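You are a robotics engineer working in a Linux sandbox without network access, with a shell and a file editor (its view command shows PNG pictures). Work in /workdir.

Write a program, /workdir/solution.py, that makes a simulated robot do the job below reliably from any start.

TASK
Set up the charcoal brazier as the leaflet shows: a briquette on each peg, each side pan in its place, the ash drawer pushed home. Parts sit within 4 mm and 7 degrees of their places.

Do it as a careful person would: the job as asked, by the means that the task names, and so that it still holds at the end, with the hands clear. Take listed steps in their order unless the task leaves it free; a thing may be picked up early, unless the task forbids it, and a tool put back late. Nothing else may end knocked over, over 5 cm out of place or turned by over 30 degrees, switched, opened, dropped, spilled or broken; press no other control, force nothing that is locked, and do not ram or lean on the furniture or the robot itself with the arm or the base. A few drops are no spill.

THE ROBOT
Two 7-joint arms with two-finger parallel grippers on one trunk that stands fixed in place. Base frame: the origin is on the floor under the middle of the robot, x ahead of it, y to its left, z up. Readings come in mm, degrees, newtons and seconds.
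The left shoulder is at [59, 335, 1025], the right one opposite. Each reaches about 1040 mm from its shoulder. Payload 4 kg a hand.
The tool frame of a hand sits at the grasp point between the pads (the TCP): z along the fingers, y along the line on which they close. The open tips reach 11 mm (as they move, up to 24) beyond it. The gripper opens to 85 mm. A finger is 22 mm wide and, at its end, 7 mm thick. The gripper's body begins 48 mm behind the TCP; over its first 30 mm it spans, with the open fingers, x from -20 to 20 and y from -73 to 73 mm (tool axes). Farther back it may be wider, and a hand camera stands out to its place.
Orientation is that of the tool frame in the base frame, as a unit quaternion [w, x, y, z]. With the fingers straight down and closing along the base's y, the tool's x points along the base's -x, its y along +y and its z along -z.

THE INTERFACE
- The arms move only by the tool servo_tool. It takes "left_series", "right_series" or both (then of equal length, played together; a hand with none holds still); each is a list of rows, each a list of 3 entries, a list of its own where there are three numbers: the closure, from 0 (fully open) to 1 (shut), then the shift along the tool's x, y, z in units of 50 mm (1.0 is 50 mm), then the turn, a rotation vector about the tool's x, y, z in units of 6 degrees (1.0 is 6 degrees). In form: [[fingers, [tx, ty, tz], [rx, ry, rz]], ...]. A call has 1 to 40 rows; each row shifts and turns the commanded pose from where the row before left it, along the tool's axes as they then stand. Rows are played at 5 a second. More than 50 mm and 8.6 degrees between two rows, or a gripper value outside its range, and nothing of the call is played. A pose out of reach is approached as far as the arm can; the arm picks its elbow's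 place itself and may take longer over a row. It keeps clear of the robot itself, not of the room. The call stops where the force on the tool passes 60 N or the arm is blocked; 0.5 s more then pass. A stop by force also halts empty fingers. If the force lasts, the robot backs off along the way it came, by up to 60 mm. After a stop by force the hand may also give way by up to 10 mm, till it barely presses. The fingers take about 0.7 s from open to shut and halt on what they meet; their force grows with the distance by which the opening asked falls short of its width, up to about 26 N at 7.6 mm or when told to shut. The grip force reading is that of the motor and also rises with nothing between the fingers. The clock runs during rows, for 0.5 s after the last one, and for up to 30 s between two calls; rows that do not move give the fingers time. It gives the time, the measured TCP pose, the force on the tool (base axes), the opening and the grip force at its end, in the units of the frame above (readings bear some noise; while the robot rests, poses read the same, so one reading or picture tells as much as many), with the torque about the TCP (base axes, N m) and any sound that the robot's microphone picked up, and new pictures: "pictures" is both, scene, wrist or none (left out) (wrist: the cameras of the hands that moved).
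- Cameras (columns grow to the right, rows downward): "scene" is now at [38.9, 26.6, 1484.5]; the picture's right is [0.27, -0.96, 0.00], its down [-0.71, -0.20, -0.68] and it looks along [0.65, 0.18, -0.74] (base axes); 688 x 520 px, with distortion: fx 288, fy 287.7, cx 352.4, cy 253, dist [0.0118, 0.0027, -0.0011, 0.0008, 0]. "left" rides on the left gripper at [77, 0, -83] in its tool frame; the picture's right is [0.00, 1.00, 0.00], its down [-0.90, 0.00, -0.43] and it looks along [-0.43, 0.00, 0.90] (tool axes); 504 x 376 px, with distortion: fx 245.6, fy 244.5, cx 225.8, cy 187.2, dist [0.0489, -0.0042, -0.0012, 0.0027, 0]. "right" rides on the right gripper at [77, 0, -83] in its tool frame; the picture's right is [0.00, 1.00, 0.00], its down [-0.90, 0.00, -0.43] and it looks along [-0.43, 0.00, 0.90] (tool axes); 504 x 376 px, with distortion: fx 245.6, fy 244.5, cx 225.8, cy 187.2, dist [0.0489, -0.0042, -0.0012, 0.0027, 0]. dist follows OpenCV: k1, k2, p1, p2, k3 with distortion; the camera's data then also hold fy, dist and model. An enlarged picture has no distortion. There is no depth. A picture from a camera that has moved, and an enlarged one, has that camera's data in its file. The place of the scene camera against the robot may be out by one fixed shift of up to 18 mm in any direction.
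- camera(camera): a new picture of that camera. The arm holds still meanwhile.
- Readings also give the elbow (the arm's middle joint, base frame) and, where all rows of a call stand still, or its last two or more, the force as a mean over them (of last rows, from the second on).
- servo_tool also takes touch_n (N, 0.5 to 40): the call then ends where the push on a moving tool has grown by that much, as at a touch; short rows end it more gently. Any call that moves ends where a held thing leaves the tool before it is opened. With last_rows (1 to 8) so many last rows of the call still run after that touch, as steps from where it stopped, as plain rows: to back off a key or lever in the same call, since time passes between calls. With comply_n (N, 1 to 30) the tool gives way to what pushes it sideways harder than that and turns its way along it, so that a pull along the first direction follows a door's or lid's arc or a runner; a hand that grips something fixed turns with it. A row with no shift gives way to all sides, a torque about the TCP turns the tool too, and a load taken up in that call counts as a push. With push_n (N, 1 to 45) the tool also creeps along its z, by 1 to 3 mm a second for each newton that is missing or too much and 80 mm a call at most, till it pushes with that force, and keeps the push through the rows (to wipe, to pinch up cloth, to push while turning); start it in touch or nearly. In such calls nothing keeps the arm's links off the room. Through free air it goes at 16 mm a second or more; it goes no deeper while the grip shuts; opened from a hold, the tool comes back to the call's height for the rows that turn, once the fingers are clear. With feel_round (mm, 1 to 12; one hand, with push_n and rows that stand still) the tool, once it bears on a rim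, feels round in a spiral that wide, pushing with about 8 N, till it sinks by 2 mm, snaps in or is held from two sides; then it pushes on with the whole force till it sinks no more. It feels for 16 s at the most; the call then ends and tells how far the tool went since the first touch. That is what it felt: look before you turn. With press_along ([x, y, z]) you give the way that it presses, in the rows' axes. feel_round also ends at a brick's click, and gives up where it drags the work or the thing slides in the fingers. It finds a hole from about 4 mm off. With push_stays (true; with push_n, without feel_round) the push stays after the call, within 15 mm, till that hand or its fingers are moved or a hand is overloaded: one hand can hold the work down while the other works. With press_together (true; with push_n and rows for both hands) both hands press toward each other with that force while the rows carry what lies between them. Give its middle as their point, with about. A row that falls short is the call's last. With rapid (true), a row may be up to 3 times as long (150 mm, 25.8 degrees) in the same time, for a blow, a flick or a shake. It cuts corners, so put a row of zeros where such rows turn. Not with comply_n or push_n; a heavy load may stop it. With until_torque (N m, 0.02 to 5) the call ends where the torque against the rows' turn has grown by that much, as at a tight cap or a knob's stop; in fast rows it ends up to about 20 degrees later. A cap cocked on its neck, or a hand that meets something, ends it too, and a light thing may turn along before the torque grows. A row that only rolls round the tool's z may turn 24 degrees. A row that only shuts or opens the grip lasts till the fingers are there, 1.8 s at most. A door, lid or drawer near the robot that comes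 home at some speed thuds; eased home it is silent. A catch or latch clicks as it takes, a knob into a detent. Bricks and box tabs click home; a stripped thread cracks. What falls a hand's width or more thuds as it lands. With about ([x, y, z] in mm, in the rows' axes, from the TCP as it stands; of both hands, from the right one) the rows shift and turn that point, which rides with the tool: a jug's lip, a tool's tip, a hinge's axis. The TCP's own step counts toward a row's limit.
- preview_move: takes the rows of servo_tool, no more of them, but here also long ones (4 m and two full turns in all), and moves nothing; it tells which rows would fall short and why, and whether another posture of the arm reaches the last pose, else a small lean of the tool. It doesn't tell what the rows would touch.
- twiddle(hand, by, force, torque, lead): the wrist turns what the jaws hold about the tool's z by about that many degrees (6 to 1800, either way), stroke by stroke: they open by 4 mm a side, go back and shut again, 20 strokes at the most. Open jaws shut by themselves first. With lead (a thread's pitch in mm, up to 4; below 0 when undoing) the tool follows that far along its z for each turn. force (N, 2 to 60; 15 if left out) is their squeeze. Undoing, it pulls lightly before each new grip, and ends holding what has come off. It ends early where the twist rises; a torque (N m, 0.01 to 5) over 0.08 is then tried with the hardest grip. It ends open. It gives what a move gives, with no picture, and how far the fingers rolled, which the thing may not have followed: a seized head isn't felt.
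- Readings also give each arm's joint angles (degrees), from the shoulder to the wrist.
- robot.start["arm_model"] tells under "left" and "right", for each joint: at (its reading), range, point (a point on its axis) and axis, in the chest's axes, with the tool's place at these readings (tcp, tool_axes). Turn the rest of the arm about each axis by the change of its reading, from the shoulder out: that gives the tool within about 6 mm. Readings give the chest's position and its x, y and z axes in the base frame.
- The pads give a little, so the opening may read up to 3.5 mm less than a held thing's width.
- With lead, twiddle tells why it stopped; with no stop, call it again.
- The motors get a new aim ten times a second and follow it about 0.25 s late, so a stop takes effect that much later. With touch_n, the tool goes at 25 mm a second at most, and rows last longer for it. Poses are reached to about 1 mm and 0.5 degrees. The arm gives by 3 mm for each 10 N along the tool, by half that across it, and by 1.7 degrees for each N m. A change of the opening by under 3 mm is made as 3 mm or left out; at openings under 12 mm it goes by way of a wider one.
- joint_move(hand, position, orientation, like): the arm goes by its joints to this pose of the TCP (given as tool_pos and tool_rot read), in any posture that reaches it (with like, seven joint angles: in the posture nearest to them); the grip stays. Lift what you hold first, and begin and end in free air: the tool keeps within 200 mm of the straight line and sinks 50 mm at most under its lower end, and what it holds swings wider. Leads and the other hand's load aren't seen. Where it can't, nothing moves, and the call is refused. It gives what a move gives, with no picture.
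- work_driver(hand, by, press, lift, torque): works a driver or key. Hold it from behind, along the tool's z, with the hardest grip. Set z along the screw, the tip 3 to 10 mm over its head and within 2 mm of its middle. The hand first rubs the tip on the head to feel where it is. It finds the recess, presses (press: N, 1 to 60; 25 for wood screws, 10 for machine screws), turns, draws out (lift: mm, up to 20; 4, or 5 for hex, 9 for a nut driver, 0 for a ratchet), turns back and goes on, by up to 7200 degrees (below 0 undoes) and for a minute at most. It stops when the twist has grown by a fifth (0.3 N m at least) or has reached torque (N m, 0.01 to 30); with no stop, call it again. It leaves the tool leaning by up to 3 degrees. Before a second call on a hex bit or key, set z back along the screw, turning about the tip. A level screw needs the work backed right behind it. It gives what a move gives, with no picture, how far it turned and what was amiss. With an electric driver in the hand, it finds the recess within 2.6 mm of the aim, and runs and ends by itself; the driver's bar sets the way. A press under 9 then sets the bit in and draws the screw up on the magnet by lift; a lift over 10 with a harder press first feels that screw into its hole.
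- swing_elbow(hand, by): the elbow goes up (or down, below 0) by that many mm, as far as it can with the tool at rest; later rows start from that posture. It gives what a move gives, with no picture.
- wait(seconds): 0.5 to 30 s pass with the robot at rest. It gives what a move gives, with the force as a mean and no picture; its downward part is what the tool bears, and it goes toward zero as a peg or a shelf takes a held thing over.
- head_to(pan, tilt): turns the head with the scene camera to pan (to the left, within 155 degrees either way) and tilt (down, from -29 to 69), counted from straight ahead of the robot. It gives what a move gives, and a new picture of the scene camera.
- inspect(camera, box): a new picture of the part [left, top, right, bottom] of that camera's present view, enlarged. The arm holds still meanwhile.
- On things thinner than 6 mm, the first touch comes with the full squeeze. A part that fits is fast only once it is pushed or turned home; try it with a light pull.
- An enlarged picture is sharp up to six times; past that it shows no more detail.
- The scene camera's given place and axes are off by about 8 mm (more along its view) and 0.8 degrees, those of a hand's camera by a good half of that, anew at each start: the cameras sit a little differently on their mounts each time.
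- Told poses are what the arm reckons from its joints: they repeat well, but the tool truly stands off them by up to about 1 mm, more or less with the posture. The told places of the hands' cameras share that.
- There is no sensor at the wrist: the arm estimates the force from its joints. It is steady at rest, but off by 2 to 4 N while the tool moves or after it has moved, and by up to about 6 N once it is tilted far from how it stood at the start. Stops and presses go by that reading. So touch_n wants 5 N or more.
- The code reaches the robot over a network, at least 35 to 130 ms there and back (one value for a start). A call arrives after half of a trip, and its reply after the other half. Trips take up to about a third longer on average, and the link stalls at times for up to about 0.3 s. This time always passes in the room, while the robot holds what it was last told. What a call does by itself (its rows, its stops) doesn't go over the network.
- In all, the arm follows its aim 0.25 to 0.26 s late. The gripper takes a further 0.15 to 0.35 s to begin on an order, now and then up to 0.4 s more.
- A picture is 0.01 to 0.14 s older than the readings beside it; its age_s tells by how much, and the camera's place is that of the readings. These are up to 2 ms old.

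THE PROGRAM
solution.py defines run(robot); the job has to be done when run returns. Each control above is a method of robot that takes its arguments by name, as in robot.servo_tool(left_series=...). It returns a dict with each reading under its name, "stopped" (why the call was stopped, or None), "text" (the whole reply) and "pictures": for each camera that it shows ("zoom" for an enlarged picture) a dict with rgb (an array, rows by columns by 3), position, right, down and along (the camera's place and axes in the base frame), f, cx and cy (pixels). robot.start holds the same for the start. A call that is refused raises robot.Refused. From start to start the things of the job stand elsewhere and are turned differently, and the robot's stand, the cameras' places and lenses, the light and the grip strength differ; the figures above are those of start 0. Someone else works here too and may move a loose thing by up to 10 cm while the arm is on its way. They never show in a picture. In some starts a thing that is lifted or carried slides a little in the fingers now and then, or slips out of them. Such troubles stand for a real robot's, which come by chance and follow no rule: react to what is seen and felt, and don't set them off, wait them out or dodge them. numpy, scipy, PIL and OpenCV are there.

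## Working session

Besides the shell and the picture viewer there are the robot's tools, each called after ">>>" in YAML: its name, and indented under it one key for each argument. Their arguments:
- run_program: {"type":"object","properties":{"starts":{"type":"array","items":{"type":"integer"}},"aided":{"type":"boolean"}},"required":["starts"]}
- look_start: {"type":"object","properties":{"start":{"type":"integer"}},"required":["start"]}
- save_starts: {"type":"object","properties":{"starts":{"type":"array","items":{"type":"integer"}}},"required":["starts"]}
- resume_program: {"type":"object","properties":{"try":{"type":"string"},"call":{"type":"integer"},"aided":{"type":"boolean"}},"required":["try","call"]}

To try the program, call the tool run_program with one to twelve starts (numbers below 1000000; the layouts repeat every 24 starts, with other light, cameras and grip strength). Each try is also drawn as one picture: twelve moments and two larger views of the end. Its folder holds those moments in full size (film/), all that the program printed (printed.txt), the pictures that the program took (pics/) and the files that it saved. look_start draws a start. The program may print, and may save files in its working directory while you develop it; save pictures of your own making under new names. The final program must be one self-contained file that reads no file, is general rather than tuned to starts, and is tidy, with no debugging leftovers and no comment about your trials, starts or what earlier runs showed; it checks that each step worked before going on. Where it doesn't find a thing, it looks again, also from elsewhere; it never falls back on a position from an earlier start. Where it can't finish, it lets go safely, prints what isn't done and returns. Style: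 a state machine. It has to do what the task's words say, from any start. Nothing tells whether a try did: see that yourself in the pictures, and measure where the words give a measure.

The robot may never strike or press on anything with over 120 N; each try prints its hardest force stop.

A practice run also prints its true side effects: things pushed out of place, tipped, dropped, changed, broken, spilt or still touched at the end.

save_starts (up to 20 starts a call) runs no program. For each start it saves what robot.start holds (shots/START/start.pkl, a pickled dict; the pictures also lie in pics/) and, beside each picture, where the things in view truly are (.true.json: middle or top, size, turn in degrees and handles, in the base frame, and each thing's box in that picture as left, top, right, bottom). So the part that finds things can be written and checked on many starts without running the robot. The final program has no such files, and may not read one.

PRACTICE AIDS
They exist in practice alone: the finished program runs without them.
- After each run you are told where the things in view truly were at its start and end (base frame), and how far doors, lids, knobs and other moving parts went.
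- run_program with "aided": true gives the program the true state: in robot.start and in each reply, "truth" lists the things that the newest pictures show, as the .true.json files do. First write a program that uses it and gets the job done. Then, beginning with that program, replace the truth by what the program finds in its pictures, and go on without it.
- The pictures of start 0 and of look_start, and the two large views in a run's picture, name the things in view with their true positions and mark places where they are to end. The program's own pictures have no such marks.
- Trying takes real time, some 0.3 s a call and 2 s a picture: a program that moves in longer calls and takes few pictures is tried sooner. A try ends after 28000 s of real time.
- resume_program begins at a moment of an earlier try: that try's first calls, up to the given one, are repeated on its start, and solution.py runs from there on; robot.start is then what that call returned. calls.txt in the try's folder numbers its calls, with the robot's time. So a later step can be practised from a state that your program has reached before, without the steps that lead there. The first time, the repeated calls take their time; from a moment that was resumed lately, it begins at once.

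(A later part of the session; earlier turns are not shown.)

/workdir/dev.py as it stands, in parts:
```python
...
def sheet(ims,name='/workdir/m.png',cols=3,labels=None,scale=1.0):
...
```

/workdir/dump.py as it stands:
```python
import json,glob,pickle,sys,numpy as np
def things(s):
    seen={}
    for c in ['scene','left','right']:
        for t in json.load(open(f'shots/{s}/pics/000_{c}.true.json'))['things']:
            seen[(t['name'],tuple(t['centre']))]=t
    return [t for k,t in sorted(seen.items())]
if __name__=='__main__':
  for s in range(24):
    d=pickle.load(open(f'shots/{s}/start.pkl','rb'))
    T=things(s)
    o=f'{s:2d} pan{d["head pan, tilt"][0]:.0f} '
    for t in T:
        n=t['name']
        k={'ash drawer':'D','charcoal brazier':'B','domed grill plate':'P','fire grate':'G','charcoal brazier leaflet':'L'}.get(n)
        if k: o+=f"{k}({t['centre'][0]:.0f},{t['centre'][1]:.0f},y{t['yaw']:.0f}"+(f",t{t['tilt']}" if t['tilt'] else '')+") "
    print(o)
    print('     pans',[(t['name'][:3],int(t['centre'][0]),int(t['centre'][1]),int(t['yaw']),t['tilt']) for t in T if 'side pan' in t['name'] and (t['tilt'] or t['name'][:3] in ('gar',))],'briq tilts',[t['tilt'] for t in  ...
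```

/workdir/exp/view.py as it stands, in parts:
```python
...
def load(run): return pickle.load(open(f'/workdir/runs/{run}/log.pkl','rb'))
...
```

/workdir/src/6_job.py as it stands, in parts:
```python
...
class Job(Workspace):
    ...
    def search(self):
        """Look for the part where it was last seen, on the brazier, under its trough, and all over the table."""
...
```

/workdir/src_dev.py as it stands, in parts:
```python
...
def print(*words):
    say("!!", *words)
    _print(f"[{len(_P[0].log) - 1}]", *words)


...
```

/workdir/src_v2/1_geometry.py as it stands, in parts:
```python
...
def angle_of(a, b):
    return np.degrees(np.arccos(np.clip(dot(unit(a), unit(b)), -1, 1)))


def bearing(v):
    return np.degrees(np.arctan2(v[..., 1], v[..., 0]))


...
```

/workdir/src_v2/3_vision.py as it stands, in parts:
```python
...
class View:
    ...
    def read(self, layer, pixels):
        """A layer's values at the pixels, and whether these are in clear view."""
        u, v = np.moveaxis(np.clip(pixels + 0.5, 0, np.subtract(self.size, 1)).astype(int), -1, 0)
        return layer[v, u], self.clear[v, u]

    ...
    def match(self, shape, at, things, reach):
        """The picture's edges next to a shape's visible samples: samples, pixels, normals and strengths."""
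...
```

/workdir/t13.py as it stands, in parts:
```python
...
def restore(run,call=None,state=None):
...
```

```bash
cd /workdir && python3 dump.py | grep -o "briq tilts.*\]" | tr '\n' ' ' | sed 's/briq tilts//g'; echo; python3 - <<'EOF'
import pickle,glob,re
for run in sorted(glob.glob('runs/012*')+glob.glob('runs/010_start[123]')):
    L=pickle.load(open(run+'/log.pkl','rb')); tr=open(run+'/trace.txt').read().splitlines()
    i=[k for k,l in enumerate(tr) if 'examine ash' in l][0]; print(run,[l.split('at')[1][:22] for l in tr if 'brazier q' in l][-1])
    for k,l in enumerate(tr[i:]):
        if ' move ' in l and 'via' not in l: print('   ',re.sub(' +',' ',l))
        if 'in hand' in l:
            n=int(re.match(r'\[(\d+)',l)[1]); t=[t for t in L[n][2]['truth'] if t['name']=='ash drawer']
            nx=[x for x in tr[i+k:] if 'lowered' in x][0]
            if t and t[0]['foot_top_z'][0]<760: print('     ',n,re.search(r'seen\S+',l)[0],re.search(r'at\[.*?\]',l)[0],re.search(r'tilt\S+',l)[0],t[0]['centre'],t[0]['foot_top_z'],t[0]['tilt'],nx.split(']')[1])
EOF
```

```text
 [0, 0, 0, 90, 0, 16]  [0, 0, 16, 17, 0, 0]  [0, 0, 0, 16, 0, 0]  [20, 0, 18, 0, 0, 0]  [0, 0, 0, 20, 0, 0]  [26, 0, 19, 0, 0, 0]  [22, 0, 17, 0, 0, 0]  [18, 0, 0, 0, 0, 0]  [19, 0, 0, 0, 0, 0]  [0, 0, 0, 19, 0, 0]  [14, 0, 0, 0, 0, 0]  [0, 0, 0, 0, 0, 20]  [0, 17, 0, 0, 0, 0]  [0, 24, 0, 0, 0, 0]  [23, 0, 0, 0, 0, 0]  [29, 0, 0, 0, 0, 0]  [23, 0, 0, 0, 0]  [0, 0, 0, 0, 0, 0]  [0, 0, 0, 0, 0, 0]  [90, 17, 0, 90, 22, 0]  [20, 0, 0, 0, 0, 0]  [18, 0, 23, 0, 20, 0]  [0, 0, 0, 0, 17, 0]  [0, 0, 0, 15, 0, 19] 
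runs/010_start1 [428.9 662.6 740.1] ya
    [500] move left tilt19 w16 at[-84. -0. 11.] c0.3 off2
      511 seen0.24 at[258.7 840.4 753.7] tilt0.3 [258.0, 841.0, 772.0] [753.0, 792.0] 1     lowered 3.9 True [0.3 1.  3.6
      516 seen0.24 at[257.5 840.6 753.4] tilt0.6 [257.0, 839.0, 769.0] [749.0, 789.0] 1     lowered 2.0 False [-0.1  1.1 -1.2
runs/010_start2 [437.4 580.7 741.1] ya
    [441] move left tilt40 w6 at[-66. 30. 21.] c6.1 off2
      453 seen0.24 at[259.4 411.5 755.2] tilt0.8 [257.0, 411.0, 772.0] [752.0, 792.0] 1     lowered 1.7 False [ 1.8  1.  -1.3
runs/010_start3 [650.6 162.9 741.6] ya
    [611] move left tilt0 w2 at[-30. 41. 10.] c3.6 off2
      625 seen0.16 at[650.8 -84.6 756.8] tilt0.5 [650.0, -84.0, 770.0] [747.0, 793.0] 3     lowered 88.9 True [-0.9 -2.6 -0.8
      629 seen0.17 at[652.5 -81.4 755.9] tilt0.2 [651.0, -82.0, 775.0] [753.0, 797.0] 3     lowered 88.8 True [ 0.3 -1.5 -0.3
      634 seen0.17 at[652.5 -81.6 757.8] tilt0.5 [651.0, -82.0, 777.0] [754.0, 799.0] 3     lowered 2.8 False [-0.5 -2.  -2.8
runs/012_start31 [ 638.3 -414.7  740.2]
    [504] move right tilt30 w16 at[-99. 0. 12.] c5.4 off2 1
      516 seen0.02 at[ 819.5 -248.6  753.2] tilt0.7 [820.0, -251.0, 774.0] [756.0, 792.0] 0     lowered 55.3 True 15.9
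      519 seen0.02 at[ 819.1 -248.4  754.4] tilt1.0 [821.0, -252.0, 771.0] [753.0, 789.0] 0     lowered 55.3 True 15.9
      523 seen0.02 at[ 820.3 -249.4  755.9] tilt1.1 [821.0, -252.0, 773.0] [755.0, 791.0] 0     lowered 2.4 False 15.9
runs/012_start33 [371.4 737.  740.6] ya
    [433] move left tilt0 w16 at[-87. 0. 9.] c1.3 off2 1
      444 seen0.05 at[193.9 907.1 755.3] tilt0.7 [193.0, 907.0, 773.0] [755.0, 792.0] 1     lowered 138.7 True 15.9
      447 seen0.05 at[193.7 907.2 754.3] tilt0.3 [193.0, 907.0, 772.0] [755.0, 790.0] 0     lowered 138.4 True 15.9
      451 seen0.05 at[193.3 906.9 755.8] tilt0.7 [193.0, 907.0, 774.0] [756.0, 793.0] 0     lowered 1.6 False 15.9
runs/012_start38 [409.2 621.2 742.2] ya
    [501] move left tilt20 w16 at[-84. 0. 11.] c0.3 off2 1
      512 seen0.07 at[231.  789.8 757.3] tilt0.1 [230.0, 792.0, 773.0] [755.0, 791.0] 0     lowered 1.6 False 15.9
runs/012_start40 [ 676.1 -443.9  740.5]
    [496] move right tilt25 w2 at[-50. -41. 12.] c12.0 off2 1
      507 seen0.23 at[ 845.1 -265.9  753.1] tilt1.2 [845.0, -265.0, 771.0] [752.0, 791.0] 2     lowered 0.6 False 2.9
runs/012_start43 [407.7 640.1 739.8] ya
    [668] move left tilt20 w16 at[-84. 0. 11.] c0.3 off2 1
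      681 seen0.07 at[230.3 809.3 755. ] tilt0.5 [230.0, 809.0, 772.0] [754.0, 790.0] 0     lowered 0.9 False 16.0
runs/012_start44 [ 664.3 -442.3  740.6]
      438 seen0.16 at[ 862.9 -168.4  765.6] tilt0.7 [864.0, -169.0, 780.0] [757.0, 803.0] 3     lowered 0 True 3.2
    [449] move right tilt42 w6 at[-66. 30. 22.] c6.3 off2 1
      460 seen0.11 at[ 835.  -262.9  753.8] tilt0.0 [836.0, -262.0, 770.0] [750.0, 789.0] 1     lowered 73.1 True 7.2
      465 seen0.11 at[ 834.  -265.3  754.3] tilt0.5 [835.0, -264.0, 769.0] [749.0, 790.0] 2     lowered 72.8 True 7.2
      470 seen0.10 at[ 833.9 -265.5  757.4] tilt0.5 [836.0, -264.0, 771.0] [750.0, 792.0] 2     lowered 72.5 True 7.2
      475 seen0.11 at[ 836.6 -266.6  749.7] tilt1.1 [837.0, -266.0, 766.0] [747.0, 786.0] 1     lowered 74.4 True 7.2
      479 seen0.11 at[ 833.9 -265.5  758.4] tilt0.9 [835.0, -264.0, 774.0] [755.0, 794.0] 1     lowered 1.8 False 7.2
```

```bash
cd /workdir && cat > t20.py <<'EOF'
from t13 import *
ims=[];lab=[]
for run in ('011_start24','012_start43','012_start40'):
    job,L,S,cams=restore(run,100,'examine')
    for i,(n,kw,r) in enumerate(L):
        if n!='camera' or kw['camera']=='scene': continue
        p=list(r['pictures'].values())[0]
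        for t in r['truth']:
            if 'briq' in t['name'] and t['tilt']==90:
                d=np.array(t['centre'])-p['position']
                if norm(d)<215:
                    # axis unknown sign: use both
                    px=np.array([d@p['right'],d@p['down']])/(d@p['along'])*p['f']+[p['cx'],p['cy']]
                    if angle_of(d,-Z)>28 and 50<px[0]<450 and 40<px[1]<330:
                        h=int(245*30/norm(d)); im=cv2.getRectSubPix(p['rgb'],(2*h,2*h),tuple(map(float,px)))
                        ims.append((255*(cv2.resize(im,(230,230),interpolation=cv2.INTER_CUBIC)/255)**.55).astype('uint8')); lab.append(f"{run[-2:]} {i} az{bearing(d):.0f} y{t['yaw']:.0f}")
print(len(ims)); k=list(range(0,len(ims),max(1,len(ims)//24)))[:24]
sheet([ims[i] for i in k],cols=6,labels=[lab[i] for i in k])
EOF
python3 t20.py
```

```text
24
```

View /workdir/m.png

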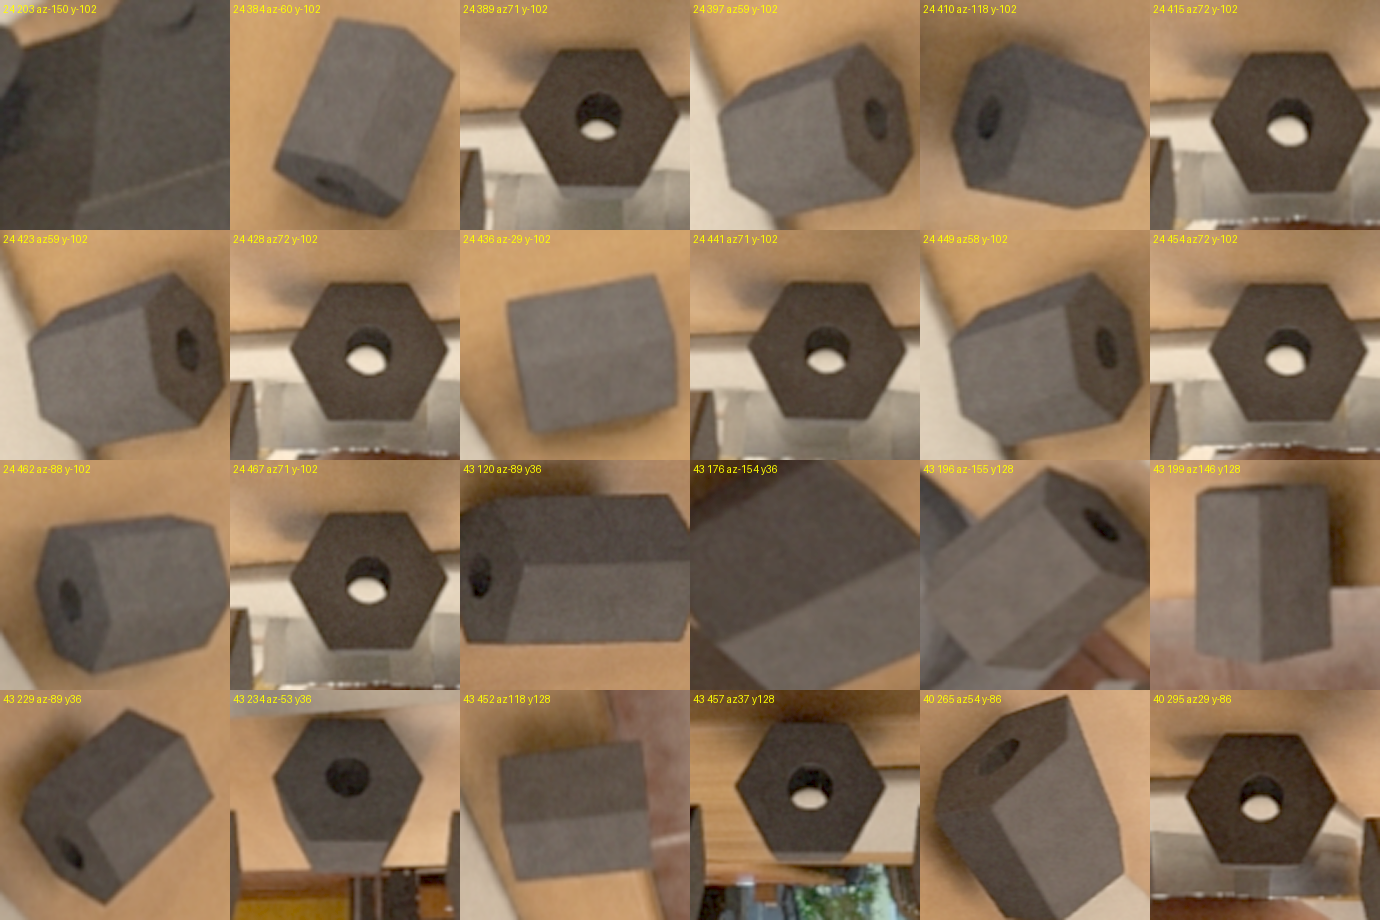

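```bash
cd /workdir && ls && wc -l src/*.py
```

```text
build.py
check.py
dev.py
dump.py
edit.py
exp
m.png
m0.png
m1.png
m2.png
m3.png
o1.txt
o2.txt
pics
runs
shots
solution.py
src
src_dev.py
src_v1
src_v2
start0
t1.py
t10.py
t11.py
t12.py
t13.py
t14.py
t15.py
t16.py
t17.py
t18.py
t19.py
t2.py
t20.py
t3.py
t4.py
t5.py
t6.py
t7.py
t8.py
t9.py
t_draw.py
t_loc.py
t_plan.py
tr.sh
  246 src/1_geometry.py
  151 src/2_parts.py
  455 src/3_vision.py
  223 src/4_planning.py
  132 src/5_motion.py
  510 src/6_job.py
 1717 total
```

```bash
cd /workdir && cat src/6_job.py | head -520
```

```text
# -------------------------------------------------------------------------------------------- job

TABLE_HEIGHT = 740  # the usual height of a dining table, a first guess for the measurement
HEADROOM = 270  # nothing on the table is taller
ON_TABLE, ON_BRAZIER = (6,), (64, 84, 104, 120)  # heights at which a part may come to lie
PATIENCE = 12  # setbacks with one part before giving up
RETRIES = ((0, 0), (2.2, 0), (-2.2, 0), (4.5, 0), (0, 2.5), (0, -2.5), (-4.5, 0))  # offsets across the way in


class Workspace:
    """The table, the things on it as far as they are known, and the arms that move and look among them."""

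    def __init__(self, robot):
        self.robot = robot
        self.arms = [Arm(robot, side) for side in ("left", "right")]
        self.table, self.ground, self.surveyed = TABLE_HEIGHT, None, False
        self.blanks = []  # places where a close look showed nothing
        self.brazier = Thing("brazier", BRAZIER, colour="rust")
        self.leaflet = Thing("leaflet", LEAFLET, colour="white")
        self.grate = Thing("fire grate", GRATE, GRATE_SEAT, "dark")
        self.briquettes = [Thing(f"briquette {k + 1}", BRIQUETTE, colour="charcoal") for k in range(6)]
        pans = [Thing(f"{food} pan", PAN, PAN_SEATS[food], colour)
                for food, colour in (("kimchi", "red"), ("corn", "yellow"), ("chilli", "green"), ("garlic", "white"))]
        self.plate = Thing("grill plate", PLATE, PLATE_SEAT, "brass")
        self.drawer = Thing("ash drawer", DRAWER, DRAWER_SEAT, "steel")
        self.parts = [self.grate, *self.briquettes, *pans, self.plate, self.drawer]

    def known(self, but=None):
        things = (self.brazier, self.leaflet, *self.parts)
        return [thing for thing in things if thing.pose is not None and thing is not but]

    @property
    def floor(self):
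        return self.table + (BOARD if self.surveyed else HEADROOM)

    def base_of(self, part):
        return self.grate if part.shape is BRIQUETTE else self.brazier

    def seat_of(self, part):
        return self.base_of(part).pose @ part.seat

    def in_seat(self, part, at):
        miss, period = inv(self.seat_of(part)) @ at, part.shape.period
        if part.shape is BRIQUETTE and miss[2, 2] < 0:
            miss = miss @ END_OVER_END
        shift = apply(miss, part.shape.centre) - part.shape.centre
        turn = (bearing(miss[:3, 0]) + period / 2) % period - period / 2
        say("   miss", part.name, shift.round(1), round(turn, 1), round(tilt_of(miss), 1))
        if part.shape is PAN:  # down in the trough, it has no room to be off
            return norm(shift) < 5.5 and max(abs(turn), tilt_of(miss)) < 8.5
        leeway = 3.2 if part.shape is PLATE else 4.5  # peg and pocket leave the others little play
        return norm(shift[:2]) < leeway and abs(shift[2]) < 3.2 and max(abs(turn), tilt_of(miss)) < 5

    def in_slot(self, part):
        """The offset from home of the drawer's front, if this is the drawer and it is in its slot."""
        if part is self.drawer:
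            miss = inv(self.seat_of(part)) @ part.pose
            offset = apply(miss, DRAWER_FRONT) - DRAWER_FRONT
            if offset[0] > 8 - DRAWER_TRAVEL and norm(offset[1:]) < 25 and angle_of(miss[:3, 0], X) < 20:
                return offset
        return None

    def outside(self, tool, bodies):
        """The tool, moved level away from the brazier as far as it takes to get out from under the trough."""
        if not self.surveyed:
            return tool
        away = unit((tool[:3, 3] - self.brazier.centre) * [1, 1, 0])
        tools = pose(np.outer(np.arange(0, 130, 10), away)) @ tool
        room = clearance(bodies, raised(tools[:, None], np.arange(0, 120, 12)), [self.brazier], -np.inf)
        return tools[np.argmax(room.min(1) > min(room[0, 0], 4) - 1)]

    def fly(self, arm, end, load=None, held=None):
        """Bring a tool through free air to a pose; whether it got there."""
        bodies, axis, things = hand_balls(round(arm.gap)), Z, self.known(load)
        if load:
            bodies = np.vstack([bodies, np.c_[apply(held, load.shape.skin[:, :3]), load.shape.skin[:, 3] + 2]])
            axis = held[:3, 2]
        first, last = self.outside(arm.tool, bodies), self.outside(end, bodies)

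        def way(start, long_way=False):
            return [start, *route(arm, start, last, bodies, things, self.floor, axis, long_way), end]

        paths = sorted((way(first), way(first, True)), key=lambda path: arm.roll(np.array(path)).max() // 165)
        path = next((path for path in paths if arm.can_follow(path)), None)
        if path is None:
            high = [arm.drawn_in(raised(tool, max(self.table + HEADROOM + 60 - tool[2, 3], 0))) for tool in (first, last)]
            if not (arm.follow([first, high[0]]) and arm.repose(high[1])):
                return False
            path = way(arm.tool)
        return arm.follow(path) and (arm.is_at(end, 6, 3) or arm.is_at(end, 45, 6) and arm.settle(end))

    def park(self, arm):
        if not arm.parked:
            arm.parked = self.fly(arm, arm.parking(self.brazier.centre if self.brazier.pose is not None else 700 * X))

    def travel(self, arm, end, load=None, held=None):
        """Fly with one arm, the other out of its way."""
        self.park(self.arms[1 - self.arms.index(arm)])
        arm.parked = False
        return self.fly(arm, end, load, held)

    def look(self, target, distance, count, arms=None, but=None, apart=32):
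        """Pictures of a point from so many different sides, all by one arm."""
        views, tools = [], []
        for _ in range(count):
            options = viewpoints(arms or self.arms, target, distance, tools, apart, self.known(), but, self.floor)
            for arm, tool in options:
                if self.travel(arm, tool):
                    arm.fingers(OPEN)
                    views.append(arm.view())
                    tools.append(tool)
                    arms = [arm]
                    break
        if self.ground and views:
            self.ground.note(views)
        return views

    def sweep(self):
        """Points from over which the whole table is seen."""
        frame = pose(self.brazier.pose[:3, 3]) @ spin(bearing(self.brazier.centre))
        return [apply(frame, np.array([depth, side * out, 20])) for side in (-1, 1)
                for depth, out in ((-150, 270), (-150, 460), (70, 460), (70, 270))]

    def brazier_in(self, views, around, half, cell):
        """The brazier's rough pose in a square of the views, or None."""
        peaks = Overhead(views, around, half, cell).peaks(signs_of(BRAZIER, "rust"), [0], self.table) if views else []
        return peaks[0][1] if peaks and peaks[0][0] > 0.38 else None

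    def possible(self, thing, at, top):
        """Whether a thing could be there: borne by the table or the brazier, and where no other is."""
        centre, core = apply(at, thing.shape.centre), apply(at, LOOKS[thing.shape].core)
        raised_by = apply(at, thing.shape.vertices)[:, 2].min() - self.table
        borne = raised_by < 45 or norm(centre[:2] - self.brazier.centre[:2]) < 135
        others = [other for other in self.known(thing) if not (other is self.grate and other.seated)]
        return (borne and self.ground.at(top, at[:3, 3]) and not any(covers(other, core) for other in others)
                and sum(norm(centre - blank) < 15 for blank in self.blanks) < 2)

    def find(self, thing, overhead, levels):
        """Look for a thing standing at about one of these heights over the table; whether it was found."""
        shape, top, fits = thing.shape, self.ground.top(), []
        turns, peaks = np.arange(0, 360, 7.5) if shape.period == 360 else [0], []
        for level in levels:
            colour = "dark" if shape is BRIQUETTE and level in ON_TABLE else thing.colour
            peaks += overhead.peaks(signs_of(shape, colour), turns, self.table + level)[:40]
        if thing.seat is not None and levels != ON_TABLE:
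            peaks.append((0.6, self.seat_of(thing)))
        for score, guess in sorted(peaks, key=lambda peak: -peak[0]):
            if score < max([0.45] + [best - 0.15 for best, _ in fits]) or len(fits) > len(levels):
                break
            views = clearest(overhead.views, apply(guess, shape.centre), 3)
            if views and self.possible(thing, guess, top):
                found = pin_down(thing, guess, views, self.known(thing))
                say("   find", thing.name, round(score, 2), found)
                if shape is LEAFLET:
                    fits.append((score, found._replace(pose=guess)))
                elif (found.quality > CONVINCING - 0.05 and found.seen > (0.33 if shape is BRIQUETTE else 0)
                      and self.possible(thing, found.pose, top)):
                    fits.append((score, found))
        if fits:
            thing.pose = max(fits, key=lambda item: item[0] / 2 + item[1].quality)[1].pose
        return bool(fits)

    def stands(self, base, views):
        """Whether the brazier or its grate is where it was, for all that the views show."""
        found = track(base.shape, base.pose, views, (2, 2, 0.5, 0.01, 0.01, 1), self.known(base))
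        say("   base", found, between(base.pose, found.pose))
        return found.seen < 0.15 or found.quality > 0.4 and norm(found.pose[:3, 3] - base.pose[:3, 3]) < 3.5

    def review(self, part, views, around):
        """Check on the parts next to this one: find those that have moved, doubt those that sit wrong."""
        for thing in self.parts:
            if (thing.pose is None or thing is part or thing is self.grate and thing.seated
                    or norm(thing.centre - part.centre) > 130 + thing.shape.radius):
                continue
            found = track(thing.shape, thing.pose, views, (2, 2, 1.5, 2, 2, 3), self.known(thing))
            say("   neighbour", thing.name, found)
            if found.seen < 0.4:
                continue
            if not thing.seated and found.quality < CONVINCING:
                self.find(thing, around, ON_TABLE)
            elif thing.seated and thing.setbacks < 3 and (found.quality < 0.35 or not self.in_seat(thing, found.pose)):
                thing.seated = False
                thing.setbacks += 1
                print(f"{thing.name}: it needs another look")


def covers(thing, points):
    """Whether a good share of the points lie in the thing, or in its hollow."""
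    local = apply(inv(thing.pose), points)
    if thing.shape is BRAZIER:
        return (norm(local[:, :2], axis=1) < 110).mean() > 0.3 and local[:, 2].mean() < 50
    low, high = thing.shape.vertices.min(0), thing.shape.vertices.max(0)
    if thing.shape is not BRIQUETTE:
        local[:, 2] = np.where((local[:, 2] > low[2] - 25) & (local[:, 2] < high[2] + 10), low[2] + 1.5, local[:, 2])
    return (thing.shape.distance(local, 10) < 4).mean() > 0.3


class Job(Workspace):
    """The state machine: each state is a method that returns the next state."""

    def __init__(self, robot):
        super().__init__(robot)
        self.part, self.views = self.brazier, []
        self.move = self.held = self.last_seen = None
        self.banned, self.catches = [], 0
        self.pushed = self.disturbed = False

    def run(self):
        state = self.locate
        while state:
            state = state()

    def setback(self, state, reason):
        self.part.setbacks += 1
        print(f"{self.part.name}: {reason}")
        return state if self.part.setbacks <= PATIENCE else self.finish

    def locate(self):
        """Find the brazier roughly: in the first pictures, else by turning the head."""
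        pictures, scene, attempt = self.robot.start["pictures"], Camera("scene"), self.brazier.setbacks
        if attempt == 0:
            views = [View(pictures["scene"], scene)]
            views += [View(pictures[arm.side], arm.camera, arm.tool, arm.gap) for arm in self.arms]
        else:
            for arm in self.arms:
                self.park(arm)
            pan = (0, 45, -45, 20, -20, 80, -80)[(attempt - 1) % 7]
            views = [View(self.robot.head_to(pan=pan, tilt=45)["pictures"]["scene"], scene)]
        for view in views:
            view.camera.balance([view])
        self.brazier.pose = self.brazier_in(views, 400 * X, 900, 5)
        return self.setback(self.locate, "not in sight") if self.brazier.pose is None else self.calibrate

    def calibrate(self):
        """Look at the brazier with both hands to find how their cameras sit."""
        self.views = []
        for arm in sorted(self.arms, key=lambda arm: norm(self.brazier.centre - arm.shoulder)):
            views = self.look(apply(self.brazier.pose, 90 * Z), 290, 3, [arm], self.brazier)
            if views:
                arm.camera.balance(views)
            self.views += views
        rough = self.brazier_in(self.views, self.brazier.centre, 250, 3)
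        found = calibrate(self.views, rough, 10) if rough is not None else Fit(None, 0, 0)
        say("   brazier", found)
        if found.quality < CONVINCING:
            return self.setback(self.locate, "not made out")
        self.brazier.pose, self.table = found.pose, found.pose[2, 3]
        return self.survey

    def survey(self):
        """Find all things on the table."""
        self.ground = Ground(self.brazier.pose[:3, 3])
        self.ground.note(self.views)
        for target in self.sweep():
            self.views += self.look(target, 370, 1)
        self.brazier.pose = facing(self.views, self.brazier.pose)
        overhead = Overhead(self.views, self.brazier.centre, 720, 4)
        self.find(self.leaflet, overhead, (0,))
        for part in self.parts[::-1]:
            self.find(part, overhead, ON_TABLE)
        self.surveyed = True
        return self.measure

    def measure(self):
        """Take close views of the brazier, to settle its pose and the cameras' mounts."""
        for arm in self.arms[::-1]:
            self.views += self.look(apply(self.brazier.pose, 80 * Z), 170, 3, [arm], self.brazier, apart=65)
        self.views += self.look(apply(self.brazier.pose, np.array([-150, 0, 25])), 220, 1)
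        found = calibrate(self.views, facing(self.views, self.brazier.pose), 3)
        say("   brazier", found, *[between(np.eye(4), arm.camera.mount) for arm in self.arms])
        self.disturbed = found.quality < CONVINCING
        if not self.disturbed:
            self.brazier.pose, self.table = found.pose, found.pose[2, 3]
        return self.choose

    def relocate(self):
        """Find the brazier again; what sits in it has moved with it."""
        before = self.brazier.pose
        views = self.look(apply(before, 90 * Z), 290, 3, but=self.brazier)
        fits = [track(BRAZIER, before, views, (4, 4, 0.3, 0.01, 0.01, 3), self.known(self.brazier))] if views else []
        rough = self.brazier_in(views, self.brazier.centre, 250, 3)
        if rough is not None:
            turned = pose(rough[:3, 3] - before[:3, 3]) @ before @ spin(np.arange(-44, 45, 2))
            start = hunt(BRAZIER, turned, views, np.array([4, 4, 0.3, 0.01, 0.01, 1]))
            fits.append(fit(BRAZIER, start, views, (3, 3, 0.3, 0.01, 0.01, 2)))
        found = max(fits + [Fit(before, 0, 0)], key=lambda found: found.quality)
        say("   relocated", found, between(before, found.pose))
        if found.quality < 0.4:
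            return self.setback(self.relocate, "the brazier is not made out")
        for thing in [self.brazier] + [part for part in self.parts if part.seated]:
            thing.pose = found.pose @ inv(before) @ thing.pose
        self.disturbed = False
        return self.setback(self.examine, "the brazier has been measured anew")

    def choose(self):
        """Take up the next part in the leaflet's order; briquettes may come in any, the far pegs first."""
        waiting = [part for part in self.parts if not part.seated]
        if not waiting:
            return self.finish
        self.part, self.banned, self.last_seen = waiting[0], [], None
        if self.part.shape is BRIQUETTE:
            self.part = min((part for part in waiting if part.shape is BRIQUETTE), key=lambda part: (
                part.seat is None, part.pose is None, part.setbacks,
                part.pose is None or norm(part.centre - self.brazier.centre)))
        if self.part.seat is None:
            taken = [part.seat for part in self.briquettes if part.seat is not None]
            free = [seat for seat in PEG_SEATS if not any(np.array_equal(seat, peg) for peg in taken)]
            self.part.seat = max(free, key=lambda seat: min(
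                norm((self.grate.pose @ seat)[:3, 3] - arm.shoulder) for arm in self.arms))
        return self.search if self.part.pose is None else self.examine

    def examine(self):
        """Measure the part from close by, and tell from that what it needs."""
        part = self.part
        self.last_seen = part.centre if self.in_slot(part) is None else apply(part.pose, DRAWER_FRONT)
        self.views = self.look(self.last_seen, 165 + part.shape.radius * 0.7, 2, but=part)
        if not self.views:
            return self.setback(self.search, "it cannot be seen from close by")
        found = pin_down(part, part.pose, self.views, self.known(part))
        say("   examine", part.name, found)
        if found.quality < CONVINCING:
            self.blanks.append(part.centre)
            part.pose = None
            return self.setback(self.search, "not where it was")
        part.pose = found.pose
        if self.disturbed or not self.stands(self.brazier, self.views):
            return self.relocate
        self.review(part, self.views, Overhead(self.views, part.centre, 330, 3))
        offset = self.in_slot(part)
        if offset is None:
            part.seated = part is not self.drawer and self.in_seat(part, part.pose)
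            return self.choose if part.seated else self.plan
        say("   drawer", offset)
        part.pose = self.seat_of(part) @ pose(offset)
        part.seated = offset[0] > (-3 if self.pushed else -1)
        return self.choose if part.seated else self.push

    def search(self):
        """Look for the part where it was last seen, on the brazier, under its trough, and all over the table."""
        part, top = self.part, apply(self.brazier.pose, 90 * Z)
        targets = [] if self.last_seen is None else [np.r_[self.last_seen[:2], self.table + 20]]
        targets += [top, *apply(self.brazier.pose, arc(115, 20, 45, 405, 4)), *self.sweep()]
        for target in targets:
            near = norm(target - top) < 300
            views = self.look(target, 300, 3 if near else 2)
            if views and self.find(part, Overhead(views, target, 260, 3), ON_TABLE + ON_BRAZIER * int(near)):
                return self.examine
        print(f"{part.name}: not found")
        return self.finish

    def plan(self):
        """Choose arm, grip and goal; where there is no room for that, make do with less."""
        part = self.part
        for leeway in (1, 0.5, 0):
            planner = Planner(self.arms, part, self.known(part), self.table, leeway)
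            self.move = planner.plan(seat_goals(part.shape, self.seat_of(part)), self.ground, self.banned)
            if self.move:
                say("   move", self.move, leeway)
                part.pose = self.move.start
                part.setbacks += not self.move.final
                return self.approach
        if part.shape is BRIQUETTE:
            part.seat = None
        return self.setback(self.choose, "no way to take it")

    def approach(self):
        """Go to just before the grip and make sure that the part is still there."""
        part, move, arm = self.part, self.move, self.move.arm
        tool = part.pose @ move.grip
        arm.fingers(move.opening)
        if not (self.travel(arm, backed(tool, 30)) and arm.follow([backed(tool, 22)], 8)):
            self.banned.append((arm, move.grip))
            return self.setback(self.examine, "the arm does not get to it")
        view, others = arm.view(), self.known(part)
        found = track(part.shape, part.pose, [view], (2, 2, 1.5, 1, 1, 2), others)
        say("   near", found, between(part.pose, found.pose))
        if found.seen > 0.1:
            if found.quality < 0.42 or norm(apply(found.pose, part.shape.centre) - part.centre) > 7:
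                self.withdraw(8)
                return self.setback(self.examine, "it has moved")
            views = self.views + [view]
            part.pose = fit(part.shape, found.pose, views, (1, 1, 1, 1, 1, 1), others, reaches=(2, 1.5)).pose
        return self.grasp

    def withdraw(self, distance=30):
        arm = self.move.arm
        arm.follow([backed(arm.tool, distance), raised(backed(arm.tool, distance), 20)], 12)

    def let_go(self):
        self.move.arm.fingers(self.move.arm.gap + 7)
        self.withdraw()

    def grasp(self):
        part, move, arm = self.part, self.move, self.move.arm
        tool = part.pose @ move.grip
        if arm.feel([tool], 9) > 3 or not arm.settle(tool):
            self.withdraw()
            self.banned.append((arm, move.grip))
            return self.setback(self.examine, "the fingers met something")
        arm.fingers(0)
        say("   gap", arm.gap, arm.reply[f"{arm.side}_grip_force"])
        if not arm.holds(move.width):
            self.let_go()
            return self.setback(self.examine, "the grip missed")
        self.held, self.catches, self.blanks = inv(move.grip), 0, []
        self.move = move._replace(start=part.pose)
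        arm.follow([raised(arm.tool, move.lift)], 10)
        return self.carry

    def dropped(self):
        arm = self.move.arm
        self.last_seen = apply(arm.tool @ self.held, self.part.shape.centre)
        self.part.pose, self.banned = None, []
        arm.follow([raised(arm.tool, 40)], 12)
        return self.setback(self.search, "it slipped out of the fingers")

    def turn_back(self, reason):
        """Make the place that the part was taken from its goal."""
        move = self.move
        print(f"{self.part.name}: {reason}")
        self.part.setbacks += 1
        self.banned.append((move.arm, move.grip))
        self.move = move._replace(goal=Goal(move.start, raised(move.start, move.lift), move.start, 0), final=False)
        self.catches = 0
        return self.carry

    def carry(self):
        part, move, arm = self.part, self.move, self.move.arm
        arrived = arm.holds(move.width) and self.travel(arm, move.goal.entry @ inv(self.held), part, self.held)
        if not arm.holds(move.width):
            return self.dropped
        if not arrived and move.goal.rest is not move.start:
            return self.turn_back("the arm does not get to the goal")
        return self.align

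    def align(self):
        """Measure how the part sits in the hand, and that the brazier still stands where it did."""
        part, move, arm = self.part, self.move, self.move.arm
        view, gripped = arm.view(), arm.tool @ inv(move.grip)
        pads = arm.tool @ pose((fingertip(move.width) - 8) * Z)
        found = track(part.shape, gripped, [view], (2, 0.8, 3, 1, 1.5, 1), self.known(part), pads)
        say("   in hand", found, between(gripped, found.pose))
        if found.quality > CONVINCING:
            self.held = inv(arm.tool) @ found.pose
        part.pose = arm.tool @ self.held
        if move.final and not self.stands(self.brazier, [view]):
            self.disturbed = True
            return self.turn_back("the brazier seems to have moved")
        return self.lower

    def lower(self):
        """Bring the part into its goal by feel; after a catch, try a little to the side."""
        part, move, arm = self.part, self.move, self.move.arm
        goal, slides = move.goal, part is self.drawer and move.final
        way = unit(goal.release[:3, 3] - goal.entry[:3, 3])
        first = Z if slides else unit(np.cross(arm.tool[:3, 1], Z))
        aside = pose(np.array(RETRIES[self.catches]) @ [first, np.cross(way, first)])
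        entry, release = (aside @ at @ inv(self.held) for at in (goal.entry, goal.release))
        beyond = 0 if norm(goal.release - goal.rest) > 0.1 else 2.5 if move.final else BOARD + 2
        arm.settle(entry)
        short = max(arm.feel([pose(way * beyond) @ release], 6) - beyond, 0)
        say("   lowered", round(short, 1), bool(arm.reply["stopped"]), arm.gap)
        if not arm.holds(move.width):
            return self.dropped
        allowed = max(DRAWER_HELD - norm(goal.rest[:3, 3] - self.seat_of(part)[:3, 3]), 5) if slides else 3.5
        if short > allowed and move.final:
            arm.follow([entry], 10)
            self.catches += 1
            print(f"{part.name}: it caught on the way in")
            return self.align if self.catches < len(RETRIES) else self.turn_back("it does not go in")
        part.pose, self.pushed = pose(-way * short * slides) @ goal.rest, False
        if goal.rest is not move.start:
            self.banned = []
        self.let_go()
        return self.examine if part.setbacks <= PATIENCE else self.finish

    def push(self):
        """Push the drawer home with the shut fingertips."""
        part, seat = self.part, self.seat_of(self.part)
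        offset = between(seat, part.pose)[:3]
        push = Planner(self.arms, part, self.known(part), self.table).push(seat, offset)
        if push is None:
            self.pushed = True
            return self.setback(self.examine if offset[0] > -3 else self.plan, "no way to push it")
        arm, (start, level, last), end = push
        arm.fingers(0)
        if self.travel(arm, backed(start, 30)) and arm.settle(start):
            left = arm.feel([level, pose(4 * seat[:3, 0]) @ last], 25)
            say("   pushed", offset, end, round(left, 1), arm.reply["stopped"], arm.gap, arm.reply[f"{arm.side}_ft_force"])
            clear = pose(-12 * seat[:3, 0]) @ arm.tool
            arm.follow([clear, backed(clear, 30)], 12)
            part.pose, self.pushed = seat @ pose(-max(end + left - 4, 0) * X), end == 0
        part.setbacks += 1
        return self.examine if part.setbacks <= PATIENCE else self.finish

    def finish(self):
        for arm in self.arms:
            self.park(arm)
        undone = [part.name for part in self.parts if not part.seated]
        print("Not done: " + ", ".join(undone) if undone else "The brazier is set up.")


def say(*words):
    pass


def run(robot):
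    Job(robot).run()
```

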